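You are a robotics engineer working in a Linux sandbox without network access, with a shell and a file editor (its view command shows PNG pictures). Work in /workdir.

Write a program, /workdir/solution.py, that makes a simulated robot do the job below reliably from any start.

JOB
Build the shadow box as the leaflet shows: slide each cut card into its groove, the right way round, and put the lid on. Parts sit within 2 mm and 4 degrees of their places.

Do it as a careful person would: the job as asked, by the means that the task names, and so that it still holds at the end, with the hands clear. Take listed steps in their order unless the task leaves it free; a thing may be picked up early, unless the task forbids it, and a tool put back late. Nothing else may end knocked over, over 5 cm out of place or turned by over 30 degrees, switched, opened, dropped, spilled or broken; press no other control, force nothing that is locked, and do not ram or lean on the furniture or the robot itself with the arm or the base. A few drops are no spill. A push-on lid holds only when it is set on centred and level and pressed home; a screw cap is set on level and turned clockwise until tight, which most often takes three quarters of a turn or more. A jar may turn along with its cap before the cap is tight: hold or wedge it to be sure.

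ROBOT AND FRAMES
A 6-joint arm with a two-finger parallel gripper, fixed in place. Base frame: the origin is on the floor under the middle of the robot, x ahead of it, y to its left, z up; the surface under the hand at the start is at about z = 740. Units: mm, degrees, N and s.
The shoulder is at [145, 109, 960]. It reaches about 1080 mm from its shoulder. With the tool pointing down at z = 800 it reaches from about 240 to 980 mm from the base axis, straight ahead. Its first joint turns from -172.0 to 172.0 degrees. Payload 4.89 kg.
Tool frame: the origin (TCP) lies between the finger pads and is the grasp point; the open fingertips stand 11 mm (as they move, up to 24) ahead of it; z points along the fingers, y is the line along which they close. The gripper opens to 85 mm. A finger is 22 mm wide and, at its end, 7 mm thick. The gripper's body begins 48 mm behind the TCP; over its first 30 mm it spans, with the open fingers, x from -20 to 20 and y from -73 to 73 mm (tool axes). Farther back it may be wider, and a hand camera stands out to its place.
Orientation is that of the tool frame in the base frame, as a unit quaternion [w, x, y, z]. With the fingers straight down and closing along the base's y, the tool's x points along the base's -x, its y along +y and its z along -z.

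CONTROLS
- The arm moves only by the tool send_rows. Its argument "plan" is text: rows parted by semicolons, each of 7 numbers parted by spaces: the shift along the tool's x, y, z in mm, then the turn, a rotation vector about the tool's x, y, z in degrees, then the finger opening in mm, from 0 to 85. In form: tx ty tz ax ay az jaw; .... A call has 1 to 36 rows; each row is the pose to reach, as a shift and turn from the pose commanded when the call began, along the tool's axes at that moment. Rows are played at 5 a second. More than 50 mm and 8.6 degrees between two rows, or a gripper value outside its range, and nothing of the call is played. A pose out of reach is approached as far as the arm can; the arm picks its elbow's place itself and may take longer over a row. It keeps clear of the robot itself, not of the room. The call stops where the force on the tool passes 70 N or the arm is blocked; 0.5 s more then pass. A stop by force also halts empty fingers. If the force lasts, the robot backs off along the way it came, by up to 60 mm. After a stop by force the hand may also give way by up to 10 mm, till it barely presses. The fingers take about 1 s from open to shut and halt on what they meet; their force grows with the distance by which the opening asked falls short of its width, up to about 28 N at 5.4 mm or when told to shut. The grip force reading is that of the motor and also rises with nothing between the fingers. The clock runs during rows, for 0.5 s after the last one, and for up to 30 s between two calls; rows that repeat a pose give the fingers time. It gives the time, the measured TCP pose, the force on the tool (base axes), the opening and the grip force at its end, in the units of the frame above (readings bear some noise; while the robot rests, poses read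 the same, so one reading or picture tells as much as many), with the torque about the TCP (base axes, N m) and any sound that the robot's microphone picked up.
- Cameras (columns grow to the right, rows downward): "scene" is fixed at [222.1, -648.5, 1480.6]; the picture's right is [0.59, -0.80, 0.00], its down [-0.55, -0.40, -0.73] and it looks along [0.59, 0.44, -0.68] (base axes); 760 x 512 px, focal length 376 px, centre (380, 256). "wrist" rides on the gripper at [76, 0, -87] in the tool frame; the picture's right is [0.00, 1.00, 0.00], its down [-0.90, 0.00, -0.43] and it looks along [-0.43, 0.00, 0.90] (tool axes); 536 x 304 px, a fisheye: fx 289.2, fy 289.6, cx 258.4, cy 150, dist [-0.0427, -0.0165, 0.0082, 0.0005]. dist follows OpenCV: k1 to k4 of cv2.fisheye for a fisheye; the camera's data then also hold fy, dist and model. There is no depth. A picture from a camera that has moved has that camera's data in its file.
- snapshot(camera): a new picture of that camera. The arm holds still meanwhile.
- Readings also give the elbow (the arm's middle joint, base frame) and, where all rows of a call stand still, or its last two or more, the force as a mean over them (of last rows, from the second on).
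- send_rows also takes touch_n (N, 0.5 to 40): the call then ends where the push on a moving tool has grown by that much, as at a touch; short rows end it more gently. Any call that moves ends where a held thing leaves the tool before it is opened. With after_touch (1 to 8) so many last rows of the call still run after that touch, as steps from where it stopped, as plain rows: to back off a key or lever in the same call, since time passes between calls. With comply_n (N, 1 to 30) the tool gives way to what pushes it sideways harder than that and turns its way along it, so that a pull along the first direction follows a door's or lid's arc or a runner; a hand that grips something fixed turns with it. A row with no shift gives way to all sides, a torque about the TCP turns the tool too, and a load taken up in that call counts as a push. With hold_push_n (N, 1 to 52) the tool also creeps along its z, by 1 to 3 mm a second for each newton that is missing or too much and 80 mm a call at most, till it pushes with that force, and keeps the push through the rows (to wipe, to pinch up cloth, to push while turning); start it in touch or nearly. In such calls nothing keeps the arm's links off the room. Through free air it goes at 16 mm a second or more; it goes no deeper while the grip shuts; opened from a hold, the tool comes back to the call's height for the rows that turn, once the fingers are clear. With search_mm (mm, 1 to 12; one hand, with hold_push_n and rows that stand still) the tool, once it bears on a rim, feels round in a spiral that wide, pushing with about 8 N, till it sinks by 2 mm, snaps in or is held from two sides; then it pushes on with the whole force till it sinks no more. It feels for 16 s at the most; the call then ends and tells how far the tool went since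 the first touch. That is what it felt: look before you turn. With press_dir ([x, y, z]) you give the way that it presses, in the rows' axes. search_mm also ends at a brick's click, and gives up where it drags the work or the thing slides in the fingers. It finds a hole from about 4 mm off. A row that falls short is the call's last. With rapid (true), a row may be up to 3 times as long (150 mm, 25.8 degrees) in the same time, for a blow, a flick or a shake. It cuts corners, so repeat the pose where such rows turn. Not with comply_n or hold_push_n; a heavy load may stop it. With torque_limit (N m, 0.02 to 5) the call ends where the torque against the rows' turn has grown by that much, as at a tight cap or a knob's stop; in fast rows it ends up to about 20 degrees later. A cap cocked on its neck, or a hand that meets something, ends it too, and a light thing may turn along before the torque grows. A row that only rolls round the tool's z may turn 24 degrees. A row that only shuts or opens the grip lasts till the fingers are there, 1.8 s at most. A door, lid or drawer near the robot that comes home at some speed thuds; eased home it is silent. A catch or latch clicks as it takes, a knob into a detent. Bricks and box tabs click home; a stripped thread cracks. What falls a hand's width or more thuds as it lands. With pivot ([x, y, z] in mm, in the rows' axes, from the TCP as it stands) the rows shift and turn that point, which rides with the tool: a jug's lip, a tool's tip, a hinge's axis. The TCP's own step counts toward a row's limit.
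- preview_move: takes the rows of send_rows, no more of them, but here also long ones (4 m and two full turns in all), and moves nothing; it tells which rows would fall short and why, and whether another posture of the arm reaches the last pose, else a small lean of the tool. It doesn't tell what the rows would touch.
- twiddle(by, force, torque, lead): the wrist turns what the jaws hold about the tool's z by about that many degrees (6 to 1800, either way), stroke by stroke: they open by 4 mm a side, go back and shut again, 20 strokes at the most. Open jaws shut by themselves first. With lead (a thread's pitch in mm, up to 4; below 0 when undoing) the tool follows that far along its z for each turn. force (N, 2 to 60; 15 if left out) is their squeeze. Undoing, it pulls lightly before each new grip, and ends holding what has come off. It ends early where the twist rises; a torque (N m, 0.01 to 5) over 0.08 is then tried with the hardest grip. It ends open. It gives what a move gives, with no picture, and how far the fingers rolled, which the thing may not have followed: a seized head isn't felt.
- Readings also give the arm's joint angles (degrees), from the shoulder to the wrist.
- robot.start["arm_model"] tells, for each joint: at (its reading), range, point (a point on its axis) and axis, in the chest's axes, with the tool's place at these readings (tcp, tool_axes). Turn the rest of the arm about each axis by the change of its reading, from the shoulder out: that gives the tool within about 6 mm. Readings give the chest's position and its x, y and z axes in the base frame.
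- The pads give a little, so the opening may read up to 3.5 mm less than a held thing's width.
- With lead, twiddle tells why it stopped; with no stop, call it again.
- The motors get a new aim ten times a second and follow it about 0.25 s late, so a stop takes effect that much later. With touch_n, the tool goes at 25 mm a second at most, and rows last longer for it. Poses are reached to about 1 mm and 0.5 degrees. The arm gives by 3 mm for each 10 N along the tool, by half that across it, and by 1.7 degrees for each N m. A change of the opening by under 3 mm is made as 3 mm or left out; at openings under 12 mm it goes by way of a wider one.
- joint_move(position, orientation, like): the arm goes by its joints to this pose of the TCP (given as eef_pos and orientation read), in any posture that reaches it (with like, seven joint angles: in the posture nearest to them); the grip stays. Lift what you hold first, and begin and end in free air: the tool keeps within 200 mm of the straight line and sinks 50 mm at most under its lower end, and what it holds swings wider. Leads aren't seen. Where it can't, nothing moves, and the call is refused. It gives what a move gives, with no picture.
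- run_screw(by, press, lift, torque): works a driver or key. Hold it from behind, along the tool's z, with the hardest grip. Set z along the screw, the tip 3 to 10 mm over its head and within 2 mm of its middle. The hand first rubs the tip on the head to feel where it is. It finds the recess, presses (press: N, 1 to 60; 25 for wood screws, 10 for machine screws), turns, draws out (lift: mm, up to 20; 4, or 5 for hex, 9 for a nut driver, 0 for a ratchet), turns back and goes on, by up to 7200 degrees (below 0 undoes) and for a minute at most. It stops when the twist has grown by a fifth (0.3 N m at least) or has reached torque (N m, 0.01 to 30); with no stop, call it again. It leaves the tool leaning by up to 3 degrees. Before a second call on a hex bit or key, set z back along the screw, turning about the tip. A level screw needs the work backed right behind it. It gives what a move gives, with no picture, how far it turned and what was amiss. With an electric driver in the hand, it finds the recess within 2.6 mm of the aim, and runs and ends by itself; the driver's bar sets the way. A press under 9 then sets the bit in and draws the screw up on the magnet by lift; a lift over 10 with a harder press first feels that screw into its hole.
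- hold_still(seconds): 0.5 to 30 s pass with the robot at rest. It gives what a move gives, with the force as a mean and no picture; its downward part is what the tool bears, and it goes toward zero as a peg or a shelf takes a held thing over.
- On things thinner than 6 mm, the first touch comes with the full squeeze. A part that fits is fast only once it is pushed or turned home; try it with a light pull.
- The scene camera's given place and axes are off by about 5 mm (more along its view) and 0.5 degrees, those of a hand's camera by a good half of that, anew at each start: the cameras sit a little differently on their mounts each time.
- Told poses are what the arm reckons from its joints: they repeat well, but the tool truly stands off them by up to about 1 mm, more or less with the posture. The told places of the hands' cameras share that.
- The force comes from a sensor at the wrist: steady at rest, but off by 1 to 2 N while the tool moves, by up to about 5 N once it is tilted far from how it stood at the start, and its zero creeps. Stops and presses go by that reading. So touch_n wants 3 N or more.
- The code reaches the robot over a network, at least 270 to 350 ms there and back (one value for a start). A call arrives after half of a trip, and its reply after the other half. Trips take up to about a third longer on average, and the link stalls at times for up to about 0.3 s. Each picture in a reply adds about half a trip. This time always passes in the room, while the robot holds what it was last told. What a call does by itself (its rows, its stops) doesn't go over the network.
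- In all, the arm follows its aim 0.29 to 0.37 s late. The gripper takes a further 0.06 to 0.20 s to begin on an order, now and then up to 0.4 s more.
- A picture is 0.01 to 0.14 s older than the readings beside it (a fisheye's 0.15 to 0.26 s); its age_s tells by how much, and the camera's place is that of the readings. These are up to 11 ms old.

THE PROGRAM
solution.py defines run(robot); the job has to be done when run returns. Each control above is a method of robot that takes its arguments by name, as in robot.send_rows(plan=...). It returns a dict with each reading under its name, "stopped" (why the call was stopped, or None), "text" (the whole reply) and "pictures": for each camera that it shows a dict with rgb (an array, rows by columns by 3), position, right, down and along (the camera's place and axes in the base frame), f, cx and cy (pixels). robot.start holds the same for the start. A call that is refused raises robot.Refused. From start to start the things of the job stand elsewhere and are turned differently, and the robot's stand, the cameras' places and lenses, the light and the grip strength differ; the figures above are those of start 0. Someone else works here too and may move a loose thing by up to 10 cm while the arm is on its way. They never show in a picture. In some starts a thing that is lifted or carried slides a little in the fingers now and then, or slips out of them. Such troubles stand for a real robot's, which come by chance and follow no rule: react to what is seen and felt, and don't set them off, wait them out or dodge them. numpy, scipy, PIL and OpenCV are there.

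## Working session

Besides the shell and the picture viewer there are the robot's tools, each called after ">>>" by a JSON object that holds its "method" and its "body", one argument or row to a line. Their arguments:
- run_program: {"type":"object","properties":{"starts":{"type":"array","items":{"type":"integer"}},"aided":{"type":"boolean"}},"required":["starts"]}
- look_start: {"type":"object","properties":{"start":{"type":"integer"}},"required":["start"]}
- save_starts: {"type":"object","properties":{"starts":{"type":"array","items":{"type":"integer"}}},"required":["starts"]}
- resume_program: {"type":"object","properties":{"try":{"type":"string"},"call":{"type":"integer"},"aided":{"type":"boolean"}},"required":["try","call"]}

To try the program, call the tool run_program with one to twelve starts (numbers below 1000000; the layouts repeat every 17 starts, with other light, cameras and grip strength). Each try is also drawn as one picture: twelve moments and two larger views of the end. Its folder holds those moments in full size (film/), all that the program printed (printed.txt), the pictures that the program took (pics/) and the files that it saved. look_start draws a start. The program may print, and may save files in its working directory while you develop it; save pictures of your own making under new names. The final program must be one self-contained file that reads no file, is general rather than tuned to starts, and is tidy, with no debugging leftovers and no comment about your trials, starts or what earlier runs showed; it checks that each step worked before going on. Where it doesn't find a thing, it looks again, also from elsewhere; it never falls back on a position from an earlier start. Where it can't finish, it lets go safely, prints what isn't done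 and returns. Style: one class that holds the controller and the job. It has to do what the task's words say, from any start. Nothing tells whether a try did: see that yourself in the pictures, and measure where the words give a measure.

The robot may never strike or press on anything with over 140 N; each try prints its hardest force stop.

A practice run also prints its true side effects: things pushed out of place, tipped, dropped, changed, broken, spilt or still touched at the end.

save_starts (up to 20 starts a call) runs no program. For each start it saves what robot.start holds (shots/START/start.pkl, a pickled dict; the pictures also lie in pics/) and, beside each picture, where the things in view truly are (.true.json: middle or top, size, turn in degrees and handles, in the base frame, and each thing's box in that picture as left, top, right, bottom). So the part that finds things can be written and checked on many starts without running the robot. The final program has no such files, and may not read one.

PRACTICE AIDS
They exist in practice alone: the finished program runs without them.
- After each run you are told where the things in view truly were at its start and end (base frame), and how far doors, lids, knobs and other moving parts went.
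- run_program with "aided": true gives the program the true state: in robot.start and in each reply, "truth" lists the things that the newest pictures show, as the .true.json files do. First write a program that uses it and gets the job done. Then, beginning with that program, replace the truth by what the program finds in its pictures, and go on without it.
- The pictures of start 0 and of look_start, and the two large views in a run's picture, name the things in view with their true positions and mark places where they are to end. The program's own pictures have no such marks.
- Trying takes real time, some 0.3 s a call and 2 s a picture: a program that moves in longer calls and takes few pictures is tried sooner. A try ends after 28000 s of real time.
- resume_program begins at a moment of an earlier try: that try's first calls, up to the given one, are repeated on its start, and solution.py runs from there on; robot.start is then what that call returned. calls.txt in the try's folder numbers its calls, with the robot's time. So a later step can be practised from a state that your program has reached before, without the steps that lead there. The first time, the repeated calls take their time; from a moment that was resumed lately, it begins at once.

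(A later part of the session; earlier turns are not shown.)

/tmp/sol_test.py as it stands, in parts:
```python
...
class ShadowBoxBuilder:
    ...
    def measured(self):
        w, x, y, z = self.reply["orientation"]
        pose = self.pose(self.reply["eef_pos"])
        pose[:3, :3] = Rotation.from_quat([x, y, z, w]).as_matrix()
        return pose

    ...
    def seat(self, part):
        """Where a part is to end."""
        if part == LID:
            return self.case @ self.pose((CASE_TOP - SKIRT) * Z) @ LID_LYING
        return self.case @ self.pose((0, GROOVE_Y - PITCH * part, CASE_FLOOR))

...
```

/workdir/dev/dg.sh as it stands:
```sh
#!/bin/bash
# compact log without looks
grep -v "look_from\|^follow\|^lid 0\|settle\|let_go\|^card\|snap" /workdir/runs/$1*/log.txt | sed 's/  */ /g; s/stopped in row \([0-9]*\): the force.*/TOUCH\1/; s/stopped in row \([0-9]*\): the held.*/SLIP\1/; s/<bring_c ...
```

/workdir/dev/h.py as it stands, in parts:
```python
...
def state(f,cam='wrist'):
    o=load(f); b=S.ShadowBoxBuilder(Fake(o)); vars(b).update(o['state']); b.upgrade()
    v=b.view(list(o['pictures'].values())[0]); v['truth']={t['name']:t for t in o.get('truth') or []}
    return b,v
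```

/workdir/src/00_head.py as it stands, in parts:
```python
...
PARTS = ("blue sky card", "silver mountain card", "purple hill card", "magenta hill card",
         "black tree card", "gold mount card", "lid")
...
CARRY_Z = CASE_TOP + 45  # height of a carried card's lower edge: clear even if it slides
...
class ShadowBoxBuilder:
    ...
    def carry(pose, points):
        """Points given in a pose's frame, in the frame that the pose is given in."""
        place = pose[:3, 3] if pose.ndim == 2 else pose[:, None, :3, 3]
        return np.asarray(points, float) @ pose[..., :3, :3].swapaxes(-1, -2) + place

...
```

```bash
cd /workdir && python3 dev/lg.py 026; dev/dg.sh 026_start68 | sed -n 25,140p
```

```text
026_start68
   5: p slip@#117 found#133(0.92@-230,-5,25) p31.1/s48/j43 lean0 found#157(0.82@-122,-4,59) p1.6/s12/j42 in found#186(1.@5,-123,19) p6.1/s24/j56 lean0 found#210(0.74@-104,38,71) p1.6/s0/j16 badpinch15.6 found#231(0.84@-162,82,23) p4.1/s36/j59 badpinch0.0 found#253(0.84@-203,91,23) p4.4/s24/j31 badpinch31.2 found#274(0.84@-217,91,23) p4.8/s24/j27 lean1 found#298(0.62@-74,-1,8) SHORT#301 SHORT#303 found#306(0.67@-83,-3,6) found#312(0.67@-82,-3,6) FAILED 5 the gold mount card is nowhere to be seen
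026_start69
   1: p slip@#41 p in ok
   3: p slip@#90 found#106(0.98@-214,-139,31) p6.5/s24/j47 lean0 found#130(0.89@-90,-39,71) p3.4/s0/j30 lean0 found#154(0.88@-91,33,71) p2.2/s0/j16 miss miss miss miss miss miss miss putback found#212(0.95@-91,22,70) p1.2/s0/j30 in ok
   6: p h109 h109 h109 h109 h109 p h108 h108 h108 h109 h108 p h98 ok
026_start70
   0: SHORT#2 p0.6/s0/j30 miss miss miss miss miss miss miss lean1 SHORT#76 SHORT#78 found#79(0.95@-110,-39,0) p0.4/s0/j30 slip@#86 SHORT#99 SHORT#101 found#102(0.98@-30,15,61) p2.3/s12/j42 in ok
   3: p slip@#160 p slip@#171 p in ok
   6: SHORT#233 p h109 h101 ok
026_start71
 #46 insert_card<bring t=102.3 [ -0.2 18.1 184.7] [-0.8 0.4 0.2] 1.5 
insert 0 0 True
 #47 insert_card<bring t=105.6 [ -0.3 18. 131.4] [-0.1 -0.4 -0.3] 1.5 
miss [0.08 0.03 0.52 0.12 0.06 0. ]
SEATED 1
miss [229.63 76.21 8.12 0.05 0. 0.22]
pinch 0.0 0.0 30.0 [ 229.66 79.71 91.87 -0.29 -180. 0.08] [ 0. 0. -1. 0. 0. 92.]
 #55 travel<take t=123.0 [229.5 80. 142.4] [-0.4 0.2 0.2] 30.4 
 #56 take<bring t=126.6 [229.8 80. 92.5] [ 0.1 -0.1 0.5] 30.4 
 #57 set_jaw<take t=128.6 [229.8 80. 92.6] [-0.1 -0.1 0.3] 1.5 
 #58 take<bring t=132.2 [184.7 79.4 245.7] [-0.2 -0.2 -0.7] 1.5 
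 #60 carry_over<insert_card t=135.7 [ 0. 3.1 246.5] [ 0.2 0.6 -0. ] 1.5 
 #62 insert_card<bring t=139.1 [ -1. 3.2 207.3] [-0.4 -0.2 0. ] 1.5 
 #67 insert_card<bring t=148.7 [ -0.8 3.3 185.2] [-0.1 -0.4 0.1] 1.5 
insert 0 0 True
 #68 insert_card<bring t=152.0 [ -0.8 3.3 131.5] [-0.6 0.1 0.7] 1.5 
miss [0.03 0.09 0.02 0.09 0.01 0. ]
SEATED 2
miss [229.29 128.56 7.75 0.06 0. 0.25]
pinch 0.0 0.0 30.0 [-229.38 -140.13 92.25 0.36 -180. 0.08] [ 0. 0. -1. 0. 0. 92.]
 #76 travel<take t=170.0 [-229.8 -139.5 142.1] [-0.8 -0.1 -0.5] 30.0 
 #77 take<bring t=173.5 [-229.9 -139.4 92. ] [-0.2 0.2 0.4] 30.0 
 #78 set_jaw<take t=175.5 [-229.9 -139.6 92.1] [-0.4 -0.4 0.6] 1.5 
 #79 take<bring t=179.0 [-185.6 -140.3 245.4] [-0.1 0.6 -0.1] 1.5 
 #81 carry_over<insert_card t=182.6 [ -1.3 -11.8 245.2] [-0.1 0.5 0.5] 1.5 
 #83 insert_card<bring t=185.9 [ -1.7 -11.7 206.4] [-0.1 -0.1 0.5] 1.5 
 #85 insert_card<bring t=191.0 [ -0.3 -12. 184.2] [ 0.1 -0.2 1. ] 1.5 
insert 0 0 True
 #86 insert_card<bring t=194.4 [ -0.6 -11.9 130.9] [-0.1 -0. 0.1] 1.5 
miss [0.13 0.01 0.42 0.08 0.07 0. ]
SEATED 3
miss [229.99 37.21 7.8 0.06 0. 0.09]
pinch 0.0 0.0 30.0 [ 229.88 10.28 92.2 0.03 -180. 0.08] [ 0. 0. -1. 0. 0. 92.]
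 #94 travel<take t=211.8 [229.7 10.2 141.9] [-0.5 -0.1 -0.1] 30.4 
 #95 take<bring t=215.1 [229.6 10.2 92.1] [-0.6 -0.3 0.4] 30.4 
 #96 set_jaw<take t=217.1 [229.6 10.2 92.2] [-0.3 -0.3 0.5] 1.5 
 #97 take<bring t=220.7 [184.9 10.2 245. ] [-0.4 -0.1 -0.1] 1.5 
 #99 carry_over<insert_card t=224.0 [ -0.5 -26.9 245. ] [-0.3 0.4 0.1] 1.5 
 #101 insert_card<bring t=227.3 [ -0.4 -27.3 205.8] [-0.3 -0.1 0.3] 1.5 
 #105 insert_card<bring t=235.6 [ 0.1 -27. 183.7] [0.2 0.8 0.5] 1.5 
insert 0 0 True
 #106 insert_card<bring t=239.1 [ -0.3 -27.2 130.9] [0.4 0.2 0.2] 1.5 
miss [0.17 0.04 0.49 0.22 0.13 0. ]
SEATED 4
miss [230.34 41.78 8.13 0.06 0. 0.01]
pinch 0.0 0.0 30.0 [-230.33 0.3 91.86 -0.07 -180. 0.08] [ 0. 0. -1. 0. 0. 92.]
 #114 travel<take t=256.6 [-229.9 0.1 141. ] [-0.4 0.1 -0.1] 30.8 
 #115 take<bring t=260.0 [-229.8 -0.2 90.4] [ 0.1 -0.4 -0.3] 30.8 
 #116 set_jaw<take t=261.8 [-229.8 -0.3 90.6] [ 0.2 -0.1 -0.1] 1.5 
 #117 take<bring t=263.8 [-227.6 0.3 175.9] [ 0.1 0.2 -0.3] 0.0 SLIP7
anywhere 245.7 [0.92] [-230.06 -5.56 25.56 0.39 140.96 -111.27] [0.92 0.87 0.87 0.91 0.4 0.34 0.35 0.39 0.44 0.43 0.34 0.33] [ 246. 213. 213. 242. -38
miss [230.27 36.4 17.56 103.42 0.3 0.47]
pinch 31.05 48.0 43.65 [-301.73 -20.39 40.29 68.7 135.27 71.38] [ 0.77 0. -0.64 -82.19 0. 19.71]
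 #135 travel<take t=319.8 [-327.4 -49.8 139.9] [-0.7 -0. -1.5] 43.7 
 #136 take<bring t=325.8 [-301.5 -20.3 40.1] [-0.4 -0.6 -1.8] 43.7 
 #137 set_jaw<take t=327.9 [-303.4 -20.1 41.1] [-6.4 2. -1.9] 3.4 
 #138 take<bring t=332.7 [-184.9 -20.4 250.1] [-0.2 0.4 -2.1] 1.9 
lean 0 [-105.44 34.07 72.72 66.84 72.96 -72.94] [ -98.11 14.65 156.41 -103.96 -100.71 -32.99]
 #140 carry_over<lean_on_case t=336.0 [-98.5 14.3 309.7] [-1.8 0.3 -1.3] 1.9 
 #141 lean_on_case<bring t=343.2 [-98.1 14.9 163. ] [-1. 0.6 -0.8] 1.9 TOUCH32
anywhere 164.14 [0.82] [-122.74 -4.59 59.59 22.22 96.98 -75.1 ] [0.82 0.76 0.76 0.82 0.82 0.77 0.76 0.82 0.41 0.41 0.35 0.36] [ 164. 109. 111. 158. 16
miss [123.03 37.44 51.59 22.22 96.97 75.11]
pinch 1.55 12.0 42.75 [-85.09 -89.34 58.86 -86.34 -96.15 -5.19] [ 0.64 0. -0.77 3.86 0. 93.4 ]
 #159 travel<take t=391.8 [ -58.7 -118.5 159.1] [-2.7 1.3 -1.3] 43.3 
 #160 take<bring t=397.9 [-85.6 -89.7 59.3] [-2.8 0.3 -1.3] 43.3 
 #161 set_jaw<take t=400.1 [-85.5 -90.6 60.8] [-2. -0.9 1.9] 1.9 
 #162 take<bring t=403.6 [-85.2 -89.9 223.7] [-2.8 0.6 -1.8] 1.9 
 #164 carry_over<insert_card t=412.2 [ 2.4 -42.1 247.7] [ 1.3 -0.6 -1.1] 1.9 
 #165 carry_over<insert_card t=413.6 [ 2.5 -42. 247.8] [ 1.2 -0.6 -0.8] 1.9 
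 #167 insert_card<bring t=416.9 [ 2.3 -42.1 208. ] [ 1.1 0.1 -0.6] 1.9 
 #169 insert_card<bring t=421.8 [ 3.5 -42.2 187.5] [ 3.9 -0.1 2.8] 1.9 
insert 0 0 True
 #170 insert_card<bring t=424.1 [ 4. -42.2 164.1] [ 3.1 -0.7 0.8] 1.9 TOUCH7
anywhere 310.89 [1.] [ 5.66 -123.06 19.71 -78.73 -33.46 13.13] [1. 0.88 0.86 0.99 0.4 0.4 0.4 0.4 0.43 0.43 0.35 0.34] [ 311. 212. 194. 309. -101. -98
miss [ 5.39 81.09 11.72 78.74 33.44 13.1 ]
pinch 6.08 24.0 56.71 [ 48.37 -81.36 46.48 -79.55 -106.27 44.9 ] [-0.94 0. 0.34 67.36 0. 14.05]
 #188 travel<take t=469.2 [ 87.7 -77.7 140.1] [-2.1 0.3 -0.8] 57.4 
 #189 take<bring t=475.0 [ 47.7 -81.1 46.5] [-2.3 0.6 -1. ] 57.4 
 #190 set_jaw<take t=477.1 [ 47.9 -80.5 47.7] [-2.8 0.5 3.1] 8.4 
 #191 take<bring t=481.1 [ 46.7 -81.8 243.6] [-1.7 -0.4 -1.1] 1.5 
lean 0 [-105.46 33.95 72.72 71.6 -65.57 65.61] [ -99.51 18.97 140.57 115.15 -113.31 15.34]
 #193 carry_over<lean_on_case t=487.0 [-101.3 19.5 292.8] [ 0.3 -0.4 -0.2] 1.5 
 #194 lean_on_case<bring t=494.6 [-100.6 19.6 137.3] [ 0.5 -0.2 0.9] 1.5 TOUCH33
anywhere 83.12 [0.74] [-104.1 38.09 71.89 72.82 -63.12 65.36] [0.72 0.71 0.69 0.74 0.73 0.69 0.7 0.74 0.4 0.39 0.38 0.38] [ 74. 64. 49. 83. 78. 53. 55
miss [104.39 79.98 63.89 72.82 63.11 65.37]
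pinch 1.61 0.0 16.0 [-105.15 -55.61 47.16 -98.17 101.64 52.39] [ -0.64 0. -0.77 -25.86 0. 93.4 ]
 #212 travel<take t=535.8 [-100.7 -93.2 185.7] [-2.5 1.1 -2.3] 15.6 
 #213 take<bring t=542.5 [-103.2 -75.1 63.4] [-2.2 0.6 -2. ] 15.6 TOUCH29
badpinch 15.6
 #214 set_jaw<take t=543.9 [-103.3 -75.3 63.7] [-2.5 0.1 -2.1] 15.6 
 #215 take<bring t=545.6 [-100.5 -93.6 79.7] [-2.1 0.6 -1.8] 15.6 
anywhere 142.71 [0.84] [-162.6 82.57 23.72 84.15 16.66 -10.63] [0.84 0.79 0.79 0.83 0.35 0.33 0.34 0.32 0.42 0.42 0.32 0.32] [ 143. 110. 110. 138. -13
miss [163.2 124.08 15.71 22.63 113.96 124.62]
pinch 4.09 36.0 59.06 [-150.97 -8.19 44.19 -129.79 5.68 21.88] [ 0. 0. -1. -0. 0. 102.]
 #233 travel<take t=588.3 [-139.4 -45.8 139.8] [-2.2 0.5 -1.5] 59.3 
 #234 take<bring t=594.0 [-150.4 -11.7 48.4] [-1.6 0.6 -0.2] 60.0 TOUCH24
 #235 set_jaw<take t=596.2 [-150.5 -12.2 48.3] [-2.5 0.4 -1.8] 0.0 
badpinch 0.0
 #236 set_jaw<take t=598.3 [-150.5 -12.7 48.9] [-2.3 -0.4 -0.1] 59.7 
 #237 take<bring t=600.5 [-139.5 -46.3 74.5] [-2.8 0.5 -1.6] 59.7 
anywhere 149.31 [0.84] [-203.83 91.83 23.65 -41.64 111.45 -126.59] [0.84 0.79 0.78 0.84 0.36 0.36 0.35 0.37 0.44 0.44 0.34 0.35] [ 147. 115. 110. 149.
miss [204.44 133.43 15.63 41.64 111.45 126.6 ]
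pinch 4.39 24.0 31.31 [-140.75 13.59 35.39 -122.88 4.68 16.7 ] [ -0.34 0. -0.94 -20.63 0. 101.76]
 #255 travel<take t=645.0 [-132.6 -28.6 140.1] [-2.1 0.6 -2.2] 31.2 
 #256 take<bring t=650.8 [-138.1 -1.8 46. ] [-2.3 0.3 -0.6] 31.2 TOUCH25
badpinch 31.2
 #257 set_jaw<take t=652.2 [-138.3 -2.1 45.9] [-1.9 0.4 -0.2] 31.2 
 #258 take<bring t=654.2 [-131.8 -28.3 60.9] [-1.8 0.9 -2.4] 31.2 
anywhere 151.02 [0.84] [-217.26 91.67 23.84 79.21 36.09 12.32] [0.84 0.79 0.8 0.84 0.51 0.46 0.49 0.51 0.45 0.44 0.25 0.26] [ 151. 121. 123. 150. -16.
miss [217.8 133.36 15.82 48.31 106.11 122.15]
pinch 4.83 24.0 27.69 [-198.47 -19.55 53.46 -124.79 6.77 14.29] [ -0.5 0. -0.87 50. 0. 108.39]
 #276 travel<take t=698.6 [-191.8 -61.1 138.7] [-2.6 -0.1 -1.3] 27.4 
 #277 take<bring t=704.4 [-197.9 -20.3 52.5] [-2.2 -0.2 -1.5] 27.4 TOUCH23
 #278 set_jaw<take t=706.4 [-197.9 -20.3 53. ] [-1.8 1. -0.4] 6.8 
 #279 take<bring t=710.5 [-185.3 -18.8 253.7] [-1.9 -0.1 -2.9] 1.9 
lean 1 [-111.39 -29.62 -0. -3.92 3.93 -89.9 ] [-101.85 -79.26 108.69 -109.78 -107.31 -24.34]
```

View /workdir/runs/026_start68/film.png

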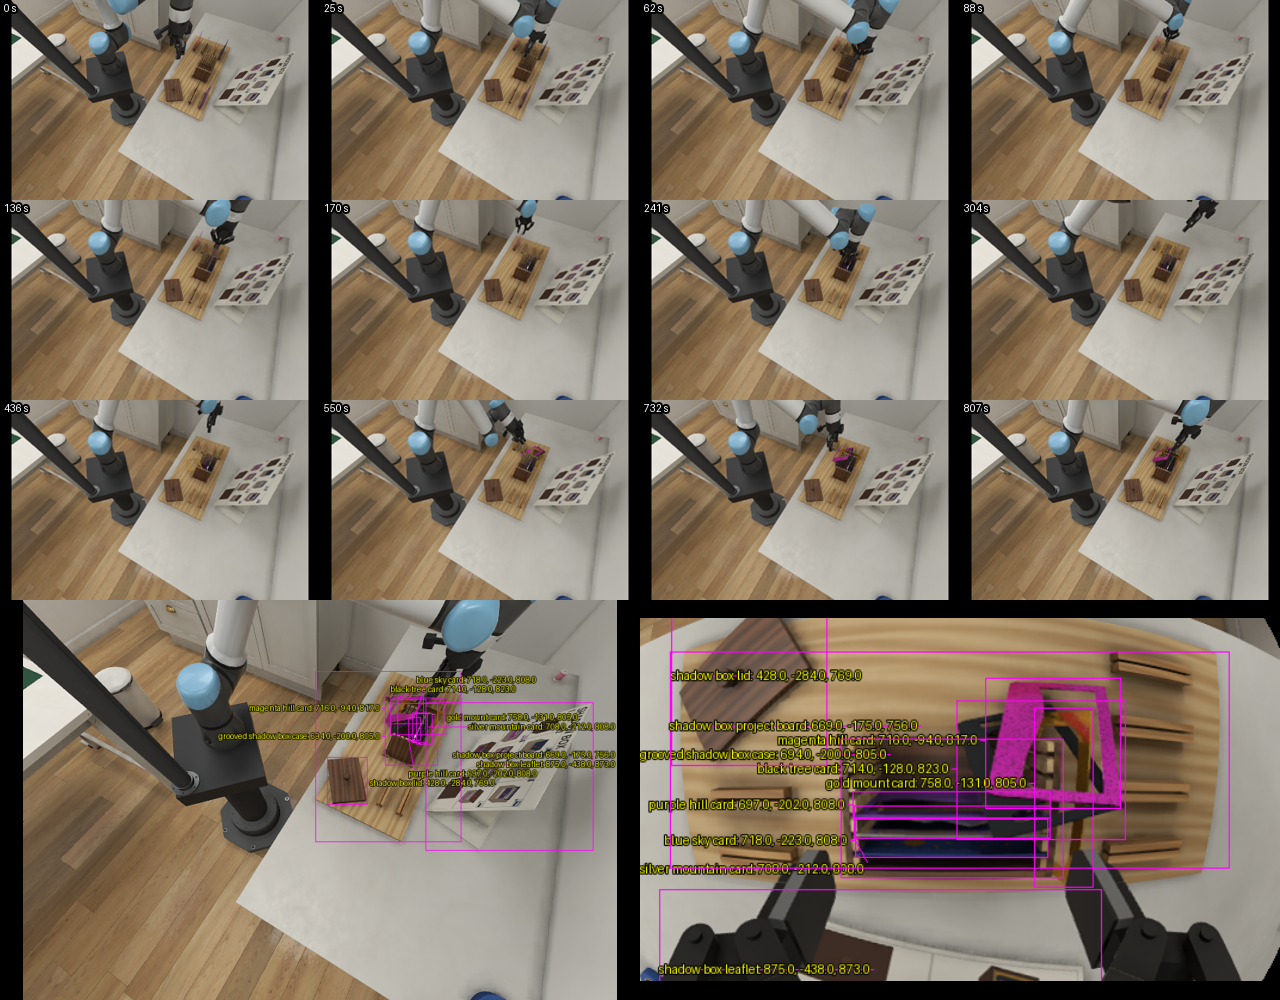

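```bash
cd /workdir && cat dev/tr.py; cat dev/slides.py | head -40; dev/dg.sh 026_start70 | head -60; cd dev; python3 tr.py 026_start70 blue | head -30
```

```text
from h import *
import sys
for f in sorted(glob.glob('/workdir/runs/%s/s[0-9]*.pkl'%sys.argv[1])):
    o=load(f); T={t['name'].split()[-1] if 'card' not in t['name'] else t['name'].split()[0]:t for t in o.get('truth') or []}
    print(f[-7:-4],*['%s %s %s'%(k,T[k]['centre'],T[k]['yaw']) for k in sys.argv[2:] if k in T])
import re,sys
for f in sys.argv[1:]:
    print(f); held=None; g=None; prev=None
    for l in open(f):
        if l.startswith('shut'): held=0; g=l.split()[-1]
        if l.startswith('open'): held=None
        if 'left the tool' in l and l.startswith('STOP'): print('   ',l[:70].strip())
        m=re.match(r'\s+TRUE (.*?) \[(.*?)\] rel \[(.*?)\] (\S+) (\S+) \[(.*?), (.*?)\]',l)
        if m and held is not None and 'case' not in m[1]:
            rel=[float(v) for v in m[3].split()]; h=float(m[7])-float(m[6])
            if held==0: held=1; r0=rel; h0=h
            elif (max(abs(a-b) for a,b in zip(rel,r0))>1.9 or abs(h-h0)>1) and abs(rel[2])<100: print('   ',m[1],'at',m[2],'d',[round(a-b,1) for a,b in zip(rel,r0)],'h',h,'yaw',m[4],'tilt',m[5],'grip',g)
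case 0.9 [ 8.9 18.61 0. -0. -0. 0.01]
cal [0.91 0.93 0.94 0.94 0.93 0.9 0.92 0.94] 0.92 [-0.91 5.96 0.83 0.1 -0.01 -0.1 ] [-1.11 1.85 1.74 -0.51 0.21 0.15]
colours [0.07 0.26 0.04 0.08 0.12 0.05] [0 5 1 3 2 4]
miss [230.55 36.87 8.06 0.1 0.01 0.21]
pinch 0.58 0.0 30.0 [-188.59 69.87 92.29 -0.32 -159.99 0.08] [-0.34 0. -0.94 41.95 0. 92.36]
 #21 travel<take t=41.9 [-170.6 68.3 140.1] [-0.4 0.4 0.1] 29.9 
 #22 take<bring t=45.4 [-188. 68.6 92.5] [-0.8 0.3 -0.5] 29.9 
 #23 set_jaw<take t=47.3 [-188. 69.1 92.5] [-0.6 2.3 0.5] 2.0 
 #24 take<bring t=50.7 [-184.1 68.1 245.7] [-0.9 0.4 0.2] 2.0 
 #26 carry_over<insert_card t=54.3 [ 43. 32.2 245.5] [-0.8 -0.4 0.3] 2.0 
 #28 insert_card<bring t=57.5 [ 44.1 31.6 207. ] [-0.4 0.2 0.1] 2.0 
 #30 insert_card<bring t=61.5 [ 42.8 32.5 197.8] [-0.7 0.4 0.6] 2.0 TOUCH8
insert 0 0 False
 #31 rise<insert_card t=63.0 [ 42.5 32.6 210.9] [-0. 0.4 -0.2] 2.0 
 #32 insert_card<bring t=64.3 [ 42.9 34. 206.5] [-0.6 0.2 -0.1] 2.0 
 #34 insert_card<bring t=68.5 [ 42. 34. 197.] [-0.3 0.3 0.6] 2.0 TOUCH9
insert 0 1.2 False
 #35 rise<insert_card t=70.0 [ 42.7 33.8 211. ] [-0.7 0.6 -0. ] 2.0 
 #36 insert_card<bring t=71.3 [ 44. 31.8 206.8] [-0.5 0.2 -0.3] 2.0 
 #40 insert_card<bring t=78.5 [ 42.5 32.3 196.3] [-0.4 0.6 0.5] 2.0 TOUCH9
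insert 0 -1.2 False
 #41 rise<insert_card t=80.0 [ 43.5 31.9 211.2] [-0.9 0.2 -0.5] 2.0 
 #42 insert_card<bring t=81.6 [ 46.4 32.1 206.8] [-0.7 0.6 -0.2] 2.0 
 #44 insert_card<bring t=85.7 [ 45.9 33.5 196.8] [-0.6 0.1 0.8] 2.0 TOUCH9
insert 3 0 False
 #45 rise<insert_card t=87.2 [ 46.9 32.9 210.6] [-0.6 0.4 -0.1] 2.0 
 #46 insert_card<bring t=88.7 [ 39.7 32.6 205.9] [-0.6 -0.4 0.2] 2.0 
 #49 insert_card<bring t=94.5 [ 39.6 32.7 195.8] [-0.6 0.3 0.5] 2.0 TOUCH10
insert -3 0 False
 #50 rise<insert_card t=96.0 [ 39.9 32.8 210.5] [-0.4 0.1 -0.3] 2.0 
 #51 insert_card<bring t=97.5 [ 43.2 35.3 206.8] [-1.2 -0.5 0.3] 2.0 
 #52 insert_card<bring t=100.2 [ 43.2 35.1 195.6] [-0.9 -0.1 0.5] 2.0 TOUCH9
insert 0 2.4 False
 #53 rise<insert_card t=101.7 [ 43. 35.2 210.4] [-0.8 -0. -0.3] 2.0 
 #54 insert_card<bring t=103.2 [ 42.8 31.1 207. ] [-0.5 0.1 -0.1] 2.0 
 #57 insert_card<bring t=108.7 [ 43. 30. 196.2] [-1. 0.1 0.1] 2.0 TOUCH8
insert 0 -2.4 False
 #58 rise<insert_card t=110.2 [ 42.8 30.2 210.3] [-0.6 -0. -0.1] 2.0 
 #59 insert_card<bring t=111.9 [ 43. 30. 245.4] [-0.7 0.6 -0.5] 2.0 
lean 1 [-111.75 -30.08 -0. -3.93 3.93 -89.94] [-103.68 -72.64 92.2 -115.05 -113.26 -15.45]
 #61 carry_over<lean_on_case t=120.3 [-103.9 -72. 245.7] [-0.1 -0.4 0.1] 2.0 
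 #62 carry_over<lean_on_case t=121.7 [-104. -72. 245.8] [ 0.1 -0.4 0. ] 2.0 
 #63 lean_on_case<bring t=128.5 [-104. -72.6 107.8] [-0.4 -1.5 -0.6] 2.0 TOUCH30
anywhere 106.31 [0.95] [-110.59 -39.14 0.78 -13.45 14.6 -88.98] [0.94 0.88 0.74 0.95 0.94 0.87 0.74 0.95 0.25 0.37 0.33 0.42 0.34 0.53 0.4 0.48 0.3 0.
miss [110.83 73.01 7.22 13.45 14.59 88.97]
pinch 0.38 0.0 30.0 [ -82.26 -84.23 87.75 118.17 -117.71 -19.31] [ 0. -0. -1. 44. -0. 92.]
 #81 travel<take t=173.7 [-66.7 -84. 140.4] [-0.6 0.4 0.3] 30.4 
 #82 take<bring t=177.2 [-82.5 -83.3 87.7] [-0.6 0.1 0.7] 30.4 
 #83 set_jaw<take t=179.1 [-82.6 -83.3 87.8] [-1.1 0.1 0.6] 2.0 
 #84 take<bring t=182.4 [-82.4 -83.5 240.9] [-0.5 0.2 -0.1] 2.0 
 #86 carry_over<insert_card t=185.5 [ 20.3 12.6 247.1] [-0.5 -0.4 0.1] 0.0 SLIP10
anywhere 198.5 [0.98] [-30.09 15.2 61.84 4.17 98.97 -72.22] [0.98 0.96 0.76 0.97 0.17 0.24 0.25 0.25 0.17 0.21 0.17 0.23 0.19 0.27 0.12 0.19 0.16 0.27
miss [30.49 18.4 53.84 4.29 98.99 72.32]
pinch 2.3 12.0 42.75 [ 13.07 -68.52 46.72 115.16 -98.96 -88.6 ] [ 0.5 -0. -0.87 25. 0. 92.8 ]
 #104 travel<take t=227.1 [ 47.1 -94.3 155.2] [-0.7 0.6 0.9] 43.1 
 #105 take<bring t=233.8 [ 12.8 -68.4 47.2] [-0.9 0.1 0.5] 43.1 
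 #106 set_jaw<take t=235.7 [ 12.3 -68.9 49.8] [-1.6 -1.8 6.6] 4.8 
 #107 take<bring t=239.2 [ 12.9 -68.3 203.6] [-0.8 0.5 -0.3] 2.0 
 #109 carry_over<insert_card t=243.8 [ 23.2 33.7 246.6] [ 1.3 -1.3 0.3] 2.0 
 #111 insert_card<bring t=246.9 [ 23.6 33.6 206.9] [ 1.1 -0.6 0. ] 2.0 
001 blue [976.0, -227.0, 800.0] -135.0
003 blue [976.0, -227.0, 800.0] -135.0
005 blue [976.0, -227.0, 800.0] -135.0
007 blue [976.0, -227.0, 800.0] -135.0
009 blue [976.0, -227.0, 800.0] -135.0
011 blue [976.0, -227.0, 800.0] -135.0
013 blue [976.0, -227.0, 800.0] -135.0
015 blue [976.0, -227.0, 800.0] -135.0
017 blue [976.0, -227.0, 800.0] -135.0
019 blue [976.0, -227.0, 800.0] -135.0
027 blue [785.0, -365.0, 950.0] -135.0
067 blue [804.0, -244.0, 798.0] 135.0
069 blue [804.0, -244.0, 798.0] 135.0
071 blue [804.0, -244.0, 798.0] 135.0
073 blue [804.0, -244.0, 798.0] 135.0
075 blue [804.0, -244.0, 798.0] 135.0
077 blue [804.0, -244.0, 798.0] 135.0
079 blue [804.0, -244.0, 798.0] 135.0
090 blue [748.0, -326.0, 812.0] 85.0
092 blue [748.0, -326.0, 812.0] 85.0
094 blue [748.0, -326.0, 812.0] 85.0
096 blue [748.0, -326.0, 812.0] 85.0
098 blue [748.0, -326.0, 812.0] 85.0
100 blue [748.0, -326.0, 812.0] 85.0
102 blue [748.0, -326.0, 812.0] 85.0
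110 blue [789.0, -364.0, 957.0] -135.0
117 blue [788.0, -365.0, 808.0] -135.0
119 blue [788.0, -365.0, 808.0] -135.0
127 blue [788.0, -365.0, 808.0] -135.0
135 blue [788.0, -365.0, 808.0] -135.0
```

```bash
cd /workdir && dev/dg.sh 026_start69 | sed -n '/SEATED 2/,/SEATED 3/p' | cut -c1-130 | grep -v "rise<" | head -70;  dev/dg.sh 026_start69 | sed -n '/SEATED 5/,$p' | grep -v "rise<" | cut -c1-130 | head -70
```

```text
SEATED 2
miss [229.18 128.21 7.69 0.03 0. 0.18]
pinch 0.0 0.0 30.0 [-229.14 -140.21 92.3 -0.39 180. -0.04] [ 0. 0. -1. 0. 0. 92.]
 #87 travel<take t=196.5 [-229.1 -140.4 142.3] [0.3 0.6 0.4] 30.0 
 #88 take<bring t=200.1 [-229.3 -140.3 92.7] [-0.1 0.8 0.3] 30.0 
 #89 set_jaw<take t=202.1 [-229.4 -140.1 92.8] [-0.1 1.3 0.2] 1.5 
 #90 take<bring t=204.9 [-201.2 -140.5 218.6] [-0.2 0.2 -0.7] 0.0 SLIP10
anywhere 276.42 [0.98] [-214.93 -139.37 31.4 -101.54 4.94 7.38] [0.98 0.8 0.78 0.85 0.5 0.52 0.48 0.47 0.45 0.46 0.4 0.38 0.42 0.4
miss [214.87 127.38 23.41 101.54 4.95 7.37]
pinch 6.47 24.0 47.81 [-287.24 -108.45 44.59 -112.22 69.36 -45.75] [ 0.94 0. 0.34 -76.76 0. 29.13]
 #108 travel<take t=248.7 [-326.6 -120.4 139.3] [-0.2 1.8 -0.4] 48.1 
 #109 take<bring t=254.7 [-287.5 -108.5 44.5] [ 0. 1.1 -1.4] 48.1 
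 #110 set_jaw<take t=256.7 [-287. -108.3 45.4] [0.6 1.8 1.5] 8.1 
 #111 take<bring t=261.3 [-185.1 -108.2 250. ] [ 0.1 1.7 -1.5] 1.9 
lean 0 [-105.72 -48.97 72.72 -66.85 72.94 72.96] [ -99.02 -20. 149.34 -117.44 119.25 26.07]
 #113 carry_over<lean_on_case t=264.8 [-98.8 -20.1 302.2] [-1.1 -0.2 -0.4] 1.9 
 #114 lean_on_case<bring t=272.2 [-98.9 -19.8 150.2] [-0.8 0.1 1. ] 1.9 TOUCH33
anywhere 151.76 [0.89] [-90.35 -39.03 71.08 -61.85 80.06 80.55] [0.89 0.71 0.69 0.82 0.89 0.7 0.69 0.8 0.45 0.44 0.38 0.38 0.43 0.
miss [90.17 27.02 63.08 61.85 80.06 80.54]
pinch 3.41 0.0 30.0 [ -73.46 28.59 135.79 119.68 -118.76 -15.71] [ 1. 0. 0. -67. 0. 67.5]
 #132 travel<take t=313.4 [-60.9 28.6 184.4] [-0.3 0.6 0.7] 30.7 
 #133 take<bring t=316.8 [-73.1 28.3 135.7] [-0.4 -0.1 1.1] 30.7 
 #134 set_jaw<take t=318.8 [-73.5 28.3 135.9] [-1.2 0.4 1.4] 1.5 
 #135 take<bring t=322.2 [-73.6 28.4 288.7] [-0.1 -0.4 -0.3] 1.5 
lean 0 [-105.83 33.99 72.72 66.84 72.95 -72.94] [ -99.97 -33.18 139.57 -124.77 -124.79 5.59]
 #137 carry_over<lean_on_case t=328.7 [-100.3 -32.6 292.6] [-0.5 0.9 -0.7] 1.5 
 #138 lean_on_case<bring t=336.2 [-100.1 -33. 140.1] [-0.2 0.5 1.5] 1.5 TOUCH33
anywhere 165.99 [0.88] [-91.61 33.14 71.57 60.68 80.92 -80.69] [0.88 0.74 0.73 0.83 0.88 0.74 0.73 0.84 0.46 0.44 0.39 0.39 0.43 0
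miss [91.4 45.17 63.57 60.69 80.91 80.7 ]
pinch 2.23 0.0 16.0 [-102.46 -68.03 31.85 -98.49 -86.85 -30.01] [ 0.64 0. -0.77 41.43 0. 101.06]
 #156 travel<take t=385.4 [ -93.2 -106. 182.5] [-1.6 0.9 -0.2] 15.5 
 #157 take<bring t=393.7 [-102.4 -67.6 31.4] [-1.7 0.4 -0.1] 15.5 
 #158 set_jaw<take t=395.5 [-102.5 -67.7 31.6] [-1.8 0.5 0.4] 1.9 
 #159 take<bring t=398.9 [-102.4 -67.4 183.3] [-1.8 0.7 -1. ] 1.9 
 #161 carry_over<insert_card t=407.1 [ 41.2 -11.6 254. ] [ 0.4 1.3 -1.2] 1.9 
 #163 insert_card<bring t=410.4 [ 41.2 -11.3 214.8] [ 0.1 1.8 -1.4] 1.9 
 #165 insert_card<bring t=414.2 [ 41.5 -11.5 208.2] [ 0.3 1.7 -0.5] 1.9 TOUCH7
insert 0 0 False
 #167 insert_card<bring t=417.2 [ 41.6 -11.7 214.5] [ 0.2 1.9 -1.5] 1.9 
 #169 insert_card<bring t=421.0 [ 41. -10.7 208.3] [0.8 1.3 0.8] 1.9 TOUCH7
insert 0 1.2 False
 #171 insert_card<bring t=424.0 [ 42.9 -13.1 214.2] [ 0.5 1.3 -1.4] 1.9 
 #173 insert_card<bring t=427.8 [ 41. -13.1 208. ] [ 0.8 1.6 -0.1] 1.9 TOUCH7
insert 0 -1.2 False
 #175 insert_card<bring t=431.0 [ 44.6 -12.8 214.6] [ 0.6 1.3 -0.6] 1.9 
 #178 insert_card<bring t=436.6 [ 44.1 -11.9 208.4] [ 0.8 1.3 -0.4] 1.9 TOUCH7
insert 3 0 False
 #180 insert_card<bring t=439.8 [ 38.3 -12.4 214.7] [ 0.8 1.3 -1.7] 1.9 
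 #182 insert_card<bring t=443.6 [ 38.9 -11.6 208. ] [ 0.1 1.9 -0.2] 1.9 TOUCH7
insert -3 0 False
 #184 insert_card<bring t=446.8 [ 41.2 -9.6 214.8] [ 0.4 1.8 -1.6] 1.9 
 #185 insert_card<bring t=449.0 [ 41. -9.7 208.3] [0.4 1.8 0.3] 1.9 TOUCH7
insert 0 2.4 False
 #187 insert_card<bring t=452.2 [ 42.2 -15.2 214.4] [-0.2 1.9 -1.1] 1.9 
 #192 insert_card<bring t=460.8 [ 41.5 -14. 208.6] [ 0.6 2. -0. ] 1.9 TOUCH7
insert 0 -2.4 False
 #194 insert_card<bring t=464.1 [ 41.3 -14. 253.6] [ 0.6 1.6 -1.5] 1.9 
putback
 #195 carry_over<lean_on_case t=472.0 [-102.1 -68.3 183.1] [-0.8 0.6 -0.4] 1.9 
 #196 lean_on_case<bring t=479.2 [-101.6 -68.7 39.1] [-1.6 0.5 -0.6] 1.9 TOUCH32
anywhere 221.23 [0.95] [-91.02 22.71 70.97 71.31 75.84 -90.03] [0.95 0.71 0.72 0.87 0.95 0.71 0.72 0.86 0.44 0.42 0.4 0.39 0.44 0.
miss [90.82 34.83 62.97 71.38 75.8 90.1 ]
pinch 1.24 0.0 30.0 [-112.44 -68.23 67.76 -109.11 -76.14 -36.25] [ 0.64 0. -0.77 3.86 0. 93.4 ]
 #214 travel<take t=529.4 [-112.5 -107.1 181.9] [-1.4 0.1 -0.8] 30.0 
 #215 take<bring t=536.2 [-112.5 -68.2 67.7] [-1.4 0.3 0.2] 30.0 
 #216 set_jaw<take t=538.2 [-112.5 -68.2 67.7] [-1.9 0.2 0.2] 1.9 
 #217 take<bring t=541.6 [-112.9 -67.5 219.5] [-2.1 0.4 -1.2] 1.9 
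 #219 carry_over<insert_card t=549.6 [ 2.8 -10.2 245.8] [ 0.1 1.2 -1.8] 1.9 
 #221 insert_card<bring t=552.9 [ 3.1 -10.7 207.1] [ 0.4 1.6 -1.1] 1.9 
 #223 insert_card<bring t=557.9 [ 3.8 -11.8 184.8] [ 0.3 2. -1.4] 1.9 
SEATED 5
miss [252.54 98.74 143.65 0.03 0.66 0. ]
pinch -3.0 0.0 55.0 [ 252.71 -142.77 42.21 128.23 -126.3 0.03] [ -0. 1. -0. -0. -35. 56.5]
 #271 travel<take t=670.0 [ 253. -142.9 141. ] [0.1 0.5 0.6] 55.1 
 #272 take<bring t=675.2 [ 253.2 -142.8 43.8] [ 0.5 1.2 -0.2] 55.1 
 #273 set_jaw<take t=677.4 [ 253.1 -142.8 43.8] [ 0.3 1.1 -0. ] 21.8 
 #274 take<bring t=681.2 [ 185. -143. 197.5] [ 0.2 0.6 -0.9] 21.8 
 #276 carry_over<set_lid t=684.9 [ 0. -0. 196.6] [ 0.4 0.7 -1.1] 21.8 
 #278 set_lid<bring t=689.3 [ -0. -0.1 156.3] [ 0.1 1.1 -0.5] 21.8 
 #283 set_lid<bring t=697.7 [ 0.4 0. 153. ] [-0.1 1.2 1. ] 21.8 TOUCH6
lid height 0 0 109.43
 #285 set_lid<bring t=700.7 [ 0.2 1.5 156. ] [-0.4 0.4 -0.8] 21.8 
 #287 set_lid<bring t=704.5 [ 0.3 1.4 152.9] [-0.5 1.1 1. ] 21.8 TOUCH7
lid height 0 1.5 109.33
 #289 set_lid<bring t=707.5 [ 0.2 -1.8 156.8] [ 0.3 1.1 -0.8] 21.8 
 #291 set_lid<bring t=711.2 [ 0.1 -1.8 152.9] [0.4 0.2 1. ] 21.8 TOUCH6
lid height 0 -1.5 109.33
 #293 set_lid<bring t=714.2 [ 2.2 -0.1 156.2] [ 0.1 0.8 -0.8] 21.8 
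 #294 set_lid<bring t=716.2 [ 2.1 0. 152.9] [-0.1 0.3 0.9] 21.8 TOUCH6
lid height 1.5 0 109.33
 #296 set_lid<bring t=719.2 [ -1.5 -0.7 156.2] [ 0.4 1.2 -0.6] 21.8 
 #297 set_lid<bring t=721.3 [ -1.6 -0.5 153.1] [0.2 0.8 0.6] 21.8 TOUCH6
lid height -1.5 0 109.53
miss [1.29 8.22 0.53 0.03 3.01 0. ]
miss [1.29 8.22 0.53 0.03 3.01 0. ]
pinch -3.0 0.0 55.0 [ -1.38 -0.67 149.18 130.79 -123.64 0.03] [ -0. 1. -0. -0. -35. 56.5]
 #303 travel<take t=732.2 [ -1.3 -0.8 198.8] [-0.4 0.8 0.4] 55.1 
 #304 take<bring t=735.6 [ -0.9 -0.8 148.6] [-0.4 0.7 1. ] 55.1 
 #305 set_jaw<take t=737.8 [ -0.9 -0.8 148.8] [-0.1 1.1 1.1] 21.5 
 #306 take<bring t=740.8 [ -1.2 -0.8 194.9] [-0.3 1. -0.1] 21.5 
 #308 carry_over<set_lid t=742.7 [ 0.8 -0.5 194.3] [-0.4 0.8 -0.7] 21.5 
 #310 set_lid<bring t=747.1 [ 0.7 -0.4 154.6] [ 0.4 1.3 -0.8] 21.5 
 #315 set_lid<bring t=755.6 [ 0.2 -0.2 150.5] [-0. 1.4 0.8] 21.5 TOUCH7
lid height 0 0 108.89
 #317 set_lid<bring t=758.6 [ 0.4 1.3 154.2] [-0.5 0.6 -0.3] 21.5 
 #321 set_lid<bring t=765.5 [ 0.7 1.7 150. ] [ 0.1 1.8 -0. ] 21.5 TOUCH7
lid height 0 1.5 108.39
 #323 set_lid<bring t=768.7 [ -0.1 -1.7 154.7] [ 0.1 1.1 -0.2] 21.5 
 #324 set_lid<bring t=770.8 [ 0.2 -1.4 150.5] [-0.8 1.1 1.2] 21.5 TOUCH6
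lid height 0 -1.5 108.89
 #326 set_lid<bring t=773.8 [ 1.7 -1. 154.6] [-0.1 0.6 -0.2] 21.5 
 #327 set_lid<bring t=776.0 [ 1.8 -1.1 150.7] [0.1 0.8 0.8] 21.5 TOUCH7
lid height 1.5 0 109.09
 #329 set_lid<bring t=779.0 [ -1.5 -0.1 154. ] [-0.2 1.1 -0.1] 21.5 
 #331 set_lid<bring t=782.8 [ -1.1 -0.6 150.3] [-0.1 0.6 0.4] 21.5 TOUCH7
lid height -1.5 0 108.69
miss [3.31 8.33 0.26 0.03 2.39 0. ]
miss [3.31 8.33 0.26 0.03 2.39 0. ]
pinch -3.0 0.0 55.0 [ -0.65 -0.37 149.29 124.83 -129.66 0.04] [ -0. 1. -0. -0. -35. 56.5]
 #337 travel<take t=793.4 [ -0.5 -0.3 199.4] [-0.4 1. 0.3] 55.1 
 #338 take<bring t=796.8 [ -0.6 0.2 148.9] [-0.1 1.1 1. ] 55.1 
 #339 set_jaw<take t=798.8 [ -0.6 0.2 149.1] [0.4 0.9 0.8] 21.5 
 #340 take<bring t=801.8 [ -0.7 -0.1 194.9] [-0.2 0.8 -0.4] 21.5 
 #342 carry_over<set_lid t=803.8 [ 0.2 0.5 194.9] [-0.8 1.3 -0.3] 21.5 
 #344 set_lid<bring t=808.1 [ -0.3 1. 154.9] [ 0. 0.4 -0.5] 21.5 
 #345 set_lid<bring t=811.5 [ 0.4 0.3 140. ] [-0.4 1.2 0.3] 21.5 TOUCH13
lid height 0 0 98.2
miss [0.4 0.44 0.32 0.03 0.01 0. ]
SEATED 6
```

```bash
cd /workdir/dev && cat > t45.py <<'EOF'
from h import *
import re,sys
for d in sorted(sum((glob.glob('/workdir/runs/'+a+'*') for a in sys.argv[1:]),[])):
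    L=open(d+'/log.txt').read().split('\n'); pin=''; print(d[-11:])
    for i,l in enumerate(L):
        if l.startswith('pinch'): pin=l
        m=re.match(r'  #(\d+) snap insert_card',l)
        if m:
            b,v=state(d+'/s%03d.pkl'%int(m[1])); T=v['truth'].get(PARTS[b.part])
            res=[]
            for k in L[i:]:
                if k.startswith('insert'): res.append(k.split()[-1][0])
                if 'let_go' in k or k.startswith('lean') or k.startswith('putb'): break
                if res and res[-1]=='T' and 'insert_card<' in k: res.append('jam' if 'stopped' in k else '')
            if T is None: print('   ',m[1],'no truth'); continue
            c=b.carry(np.linalg.inv(b.seat(b.part)),T['centre'])-(0,0,CARRY_Z-8+49)-b.board[:3,:3].T@(b.measured()[:3,3]-b.aim[:3,3])
            g=re.findall(r'\[(.*?)\]',pin)[-1].split()
            if abs(c).max()>1.5 or T.get('tilt',0) or float(pin.split()[1])>0.05 or res[0]!='T' or 'jam' in res:
                print('   ',m[1],b.part,c.round(1),'tilt',T.get('tilt',0),'h',T['foot_top_z'][1]-T['foot_top_z'][0],'pinch',pin.split()[1:4],g[0],g[3],g[5],''.join(res))
EOF
python3 t45.py 026 023 021 020 019 018 017 2>&1 | tail -120
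```

```text
017_start43
    436 5 [4.6 0.6 3.2] tilt 3 h 106.0 pinch ['1.53', '12.0', '42.75'] -0.64 -25.86 93.4 TjamTjamTjamTjamTjamTjamTjam
    508 5 [1.9 0.1 1.8] tilt 2 h 103.0 pinch ['1.51', '12.0', '42.75'] -0.64 -25.86 93.4 TjamTjamTjamTjamTjamTjamTjam
    602 5 [ 0.5  0.5 -1.2] tilt 0 h 98.0 pinch ['1.5', '0.0', '30.0'] -0.64 -25.86 93.4 T
018_start47
019_start47
020_start47
021_start47
    413 4 [-0.3  0.1  0.7] tilt 0 h 98.0 pinch ['2.25', '0.0', '16.0'] -0.64 -41.43 101.06 T
023_start50
    38 0 [ 0.7 -0.   0.3] tilt 0 h 98.0 pinch ['0.09', '0.0', '30.0'] 0. 22. 92. T
023_start51
    38 0 [-1.6  0.3 -0.1] tilt 0 h 98.0 pinch ['0.0', '0.0', '30.0'] 0. 0. 92. T
    72 2 [-1.6 -0.9 -0.4] tilt 0 h 98.0 pinch ['0.0', '0.0', '30.0'] 0. 0. 92. T
    106 4 [-1.8 -0.6 -0. ] tilt 0 h 98.0 pinch ['0.0', '0.0', '30.0'] 0. 0. 92. 
    131 4 [-1.8 -0.5  0.7] tilt 0 h 99.0 pinch ['0.0', '0.0', '30.0'] 0. 0. 92. T
    196 5 [-1.9 -0.6 -0.4] tilt 0 h 98.0 pinch ['2.24', '0.0', '16.0'] 0.64 41.43 101.06 T
023_start52
023_start53
    50 0 [-1.3  0.4  0.7] tilt 1 h 99.0 pinch ['0.0', '0.0', '30.0'] 0. 0. 92. T
023_start54
    27 0 [ 0.1  0.1 -0.5] tilt 0 h 99.0 pinch ['0.29', '0.0', '30.0'] -0.17 20.96 92.09 T
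    158 3 [0.9 1.  0.3] tilt 1 h 99.0 pinch ['2.25', '0.0', '16.0'] 0.64 41.43 101.06 T
023_start55
    27 0 [-1.2 -0.4  0.4] tilt 0 h 98.0 pinch ['0.09', '0.0', '30.0'] 0. 22. 92. 
Traceback (most recent call last):
  File "/workdir/dev/t45.py", line 18, in <module>
    if abs(c).max()>1.5 or T.get('tilt',0) or float(pin.split()[1])>0.05 or res[0]!='T' or 'jam' in res:
                                                                            ~~~^^^
IndexError: list index out of range
```

```bash
cd /workdir/dev && sed -i "s/res\[0\]!='T'/res[:1]!=['T']/" t45.py && python3 t45.py 026 023_start55 016 015 014 013 2>&1 | tail -70; grep -c "" /dev/null; for r in 012 011 010; do ls -d ../runs/$r* | wc -l; done; python3 slides.py ../runs/00[4-6]*/printed.txt 2>/dev/null | head -60
```

```text
013_start33
Traceback (most recent call last):
  File "/workdir/dev/t45.py", line 17, in <module>
    g=re.findall(r'\[(.*?)\]',pin)[-1].split()
      ~~~~~~~~~~~~~~~~~~~~~~~~~~~~^^^^
IndexError: list index out of range
0
12
2
1
../runs/004_start7/printed.txt
../runs/005_start2/printed.txt
    silver mountain card at   0.7  17.7 173.  d [0.4, 0.3, -0.1] h 100.0 yaw -135.0 tilt 0 grip 17.8
    silver mountain card at  0.  18.4 74.  d [0.1, 0.8, 0.3] h 100.0 yaw -135.0 tilt 0 grip 17.8
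    shadow box lid at   0.7  -0.7 119.  d [1.0, -0.8, 1.5] h 39.0 yaw 45.0 tilt 1 grip 24.0
../runs/005_start7/printed.txt
../runs/006_start0/printed.txt
../runs/006_start1/printed.txt
    shadow box lid at   0.7  -0.7 145.  d [-0.4, -0.5, -0.5] h 39.0 yaw 45.0 tilt 0 grip 39.1
../runs/006_start3/printed.txt
    STOP stopped in row 5: the held thing left the tool; the commanded pos
    purple hill card at 230.5  79.2  49.  d [0.1, -1.4, -32.2] h 98.0 yaw -135.0 tilt 2 grip 14.8
../runs/006_start4/printed.txt
../runs/006_start5/printed.txt
../runs/006_start6/printed.txt
```

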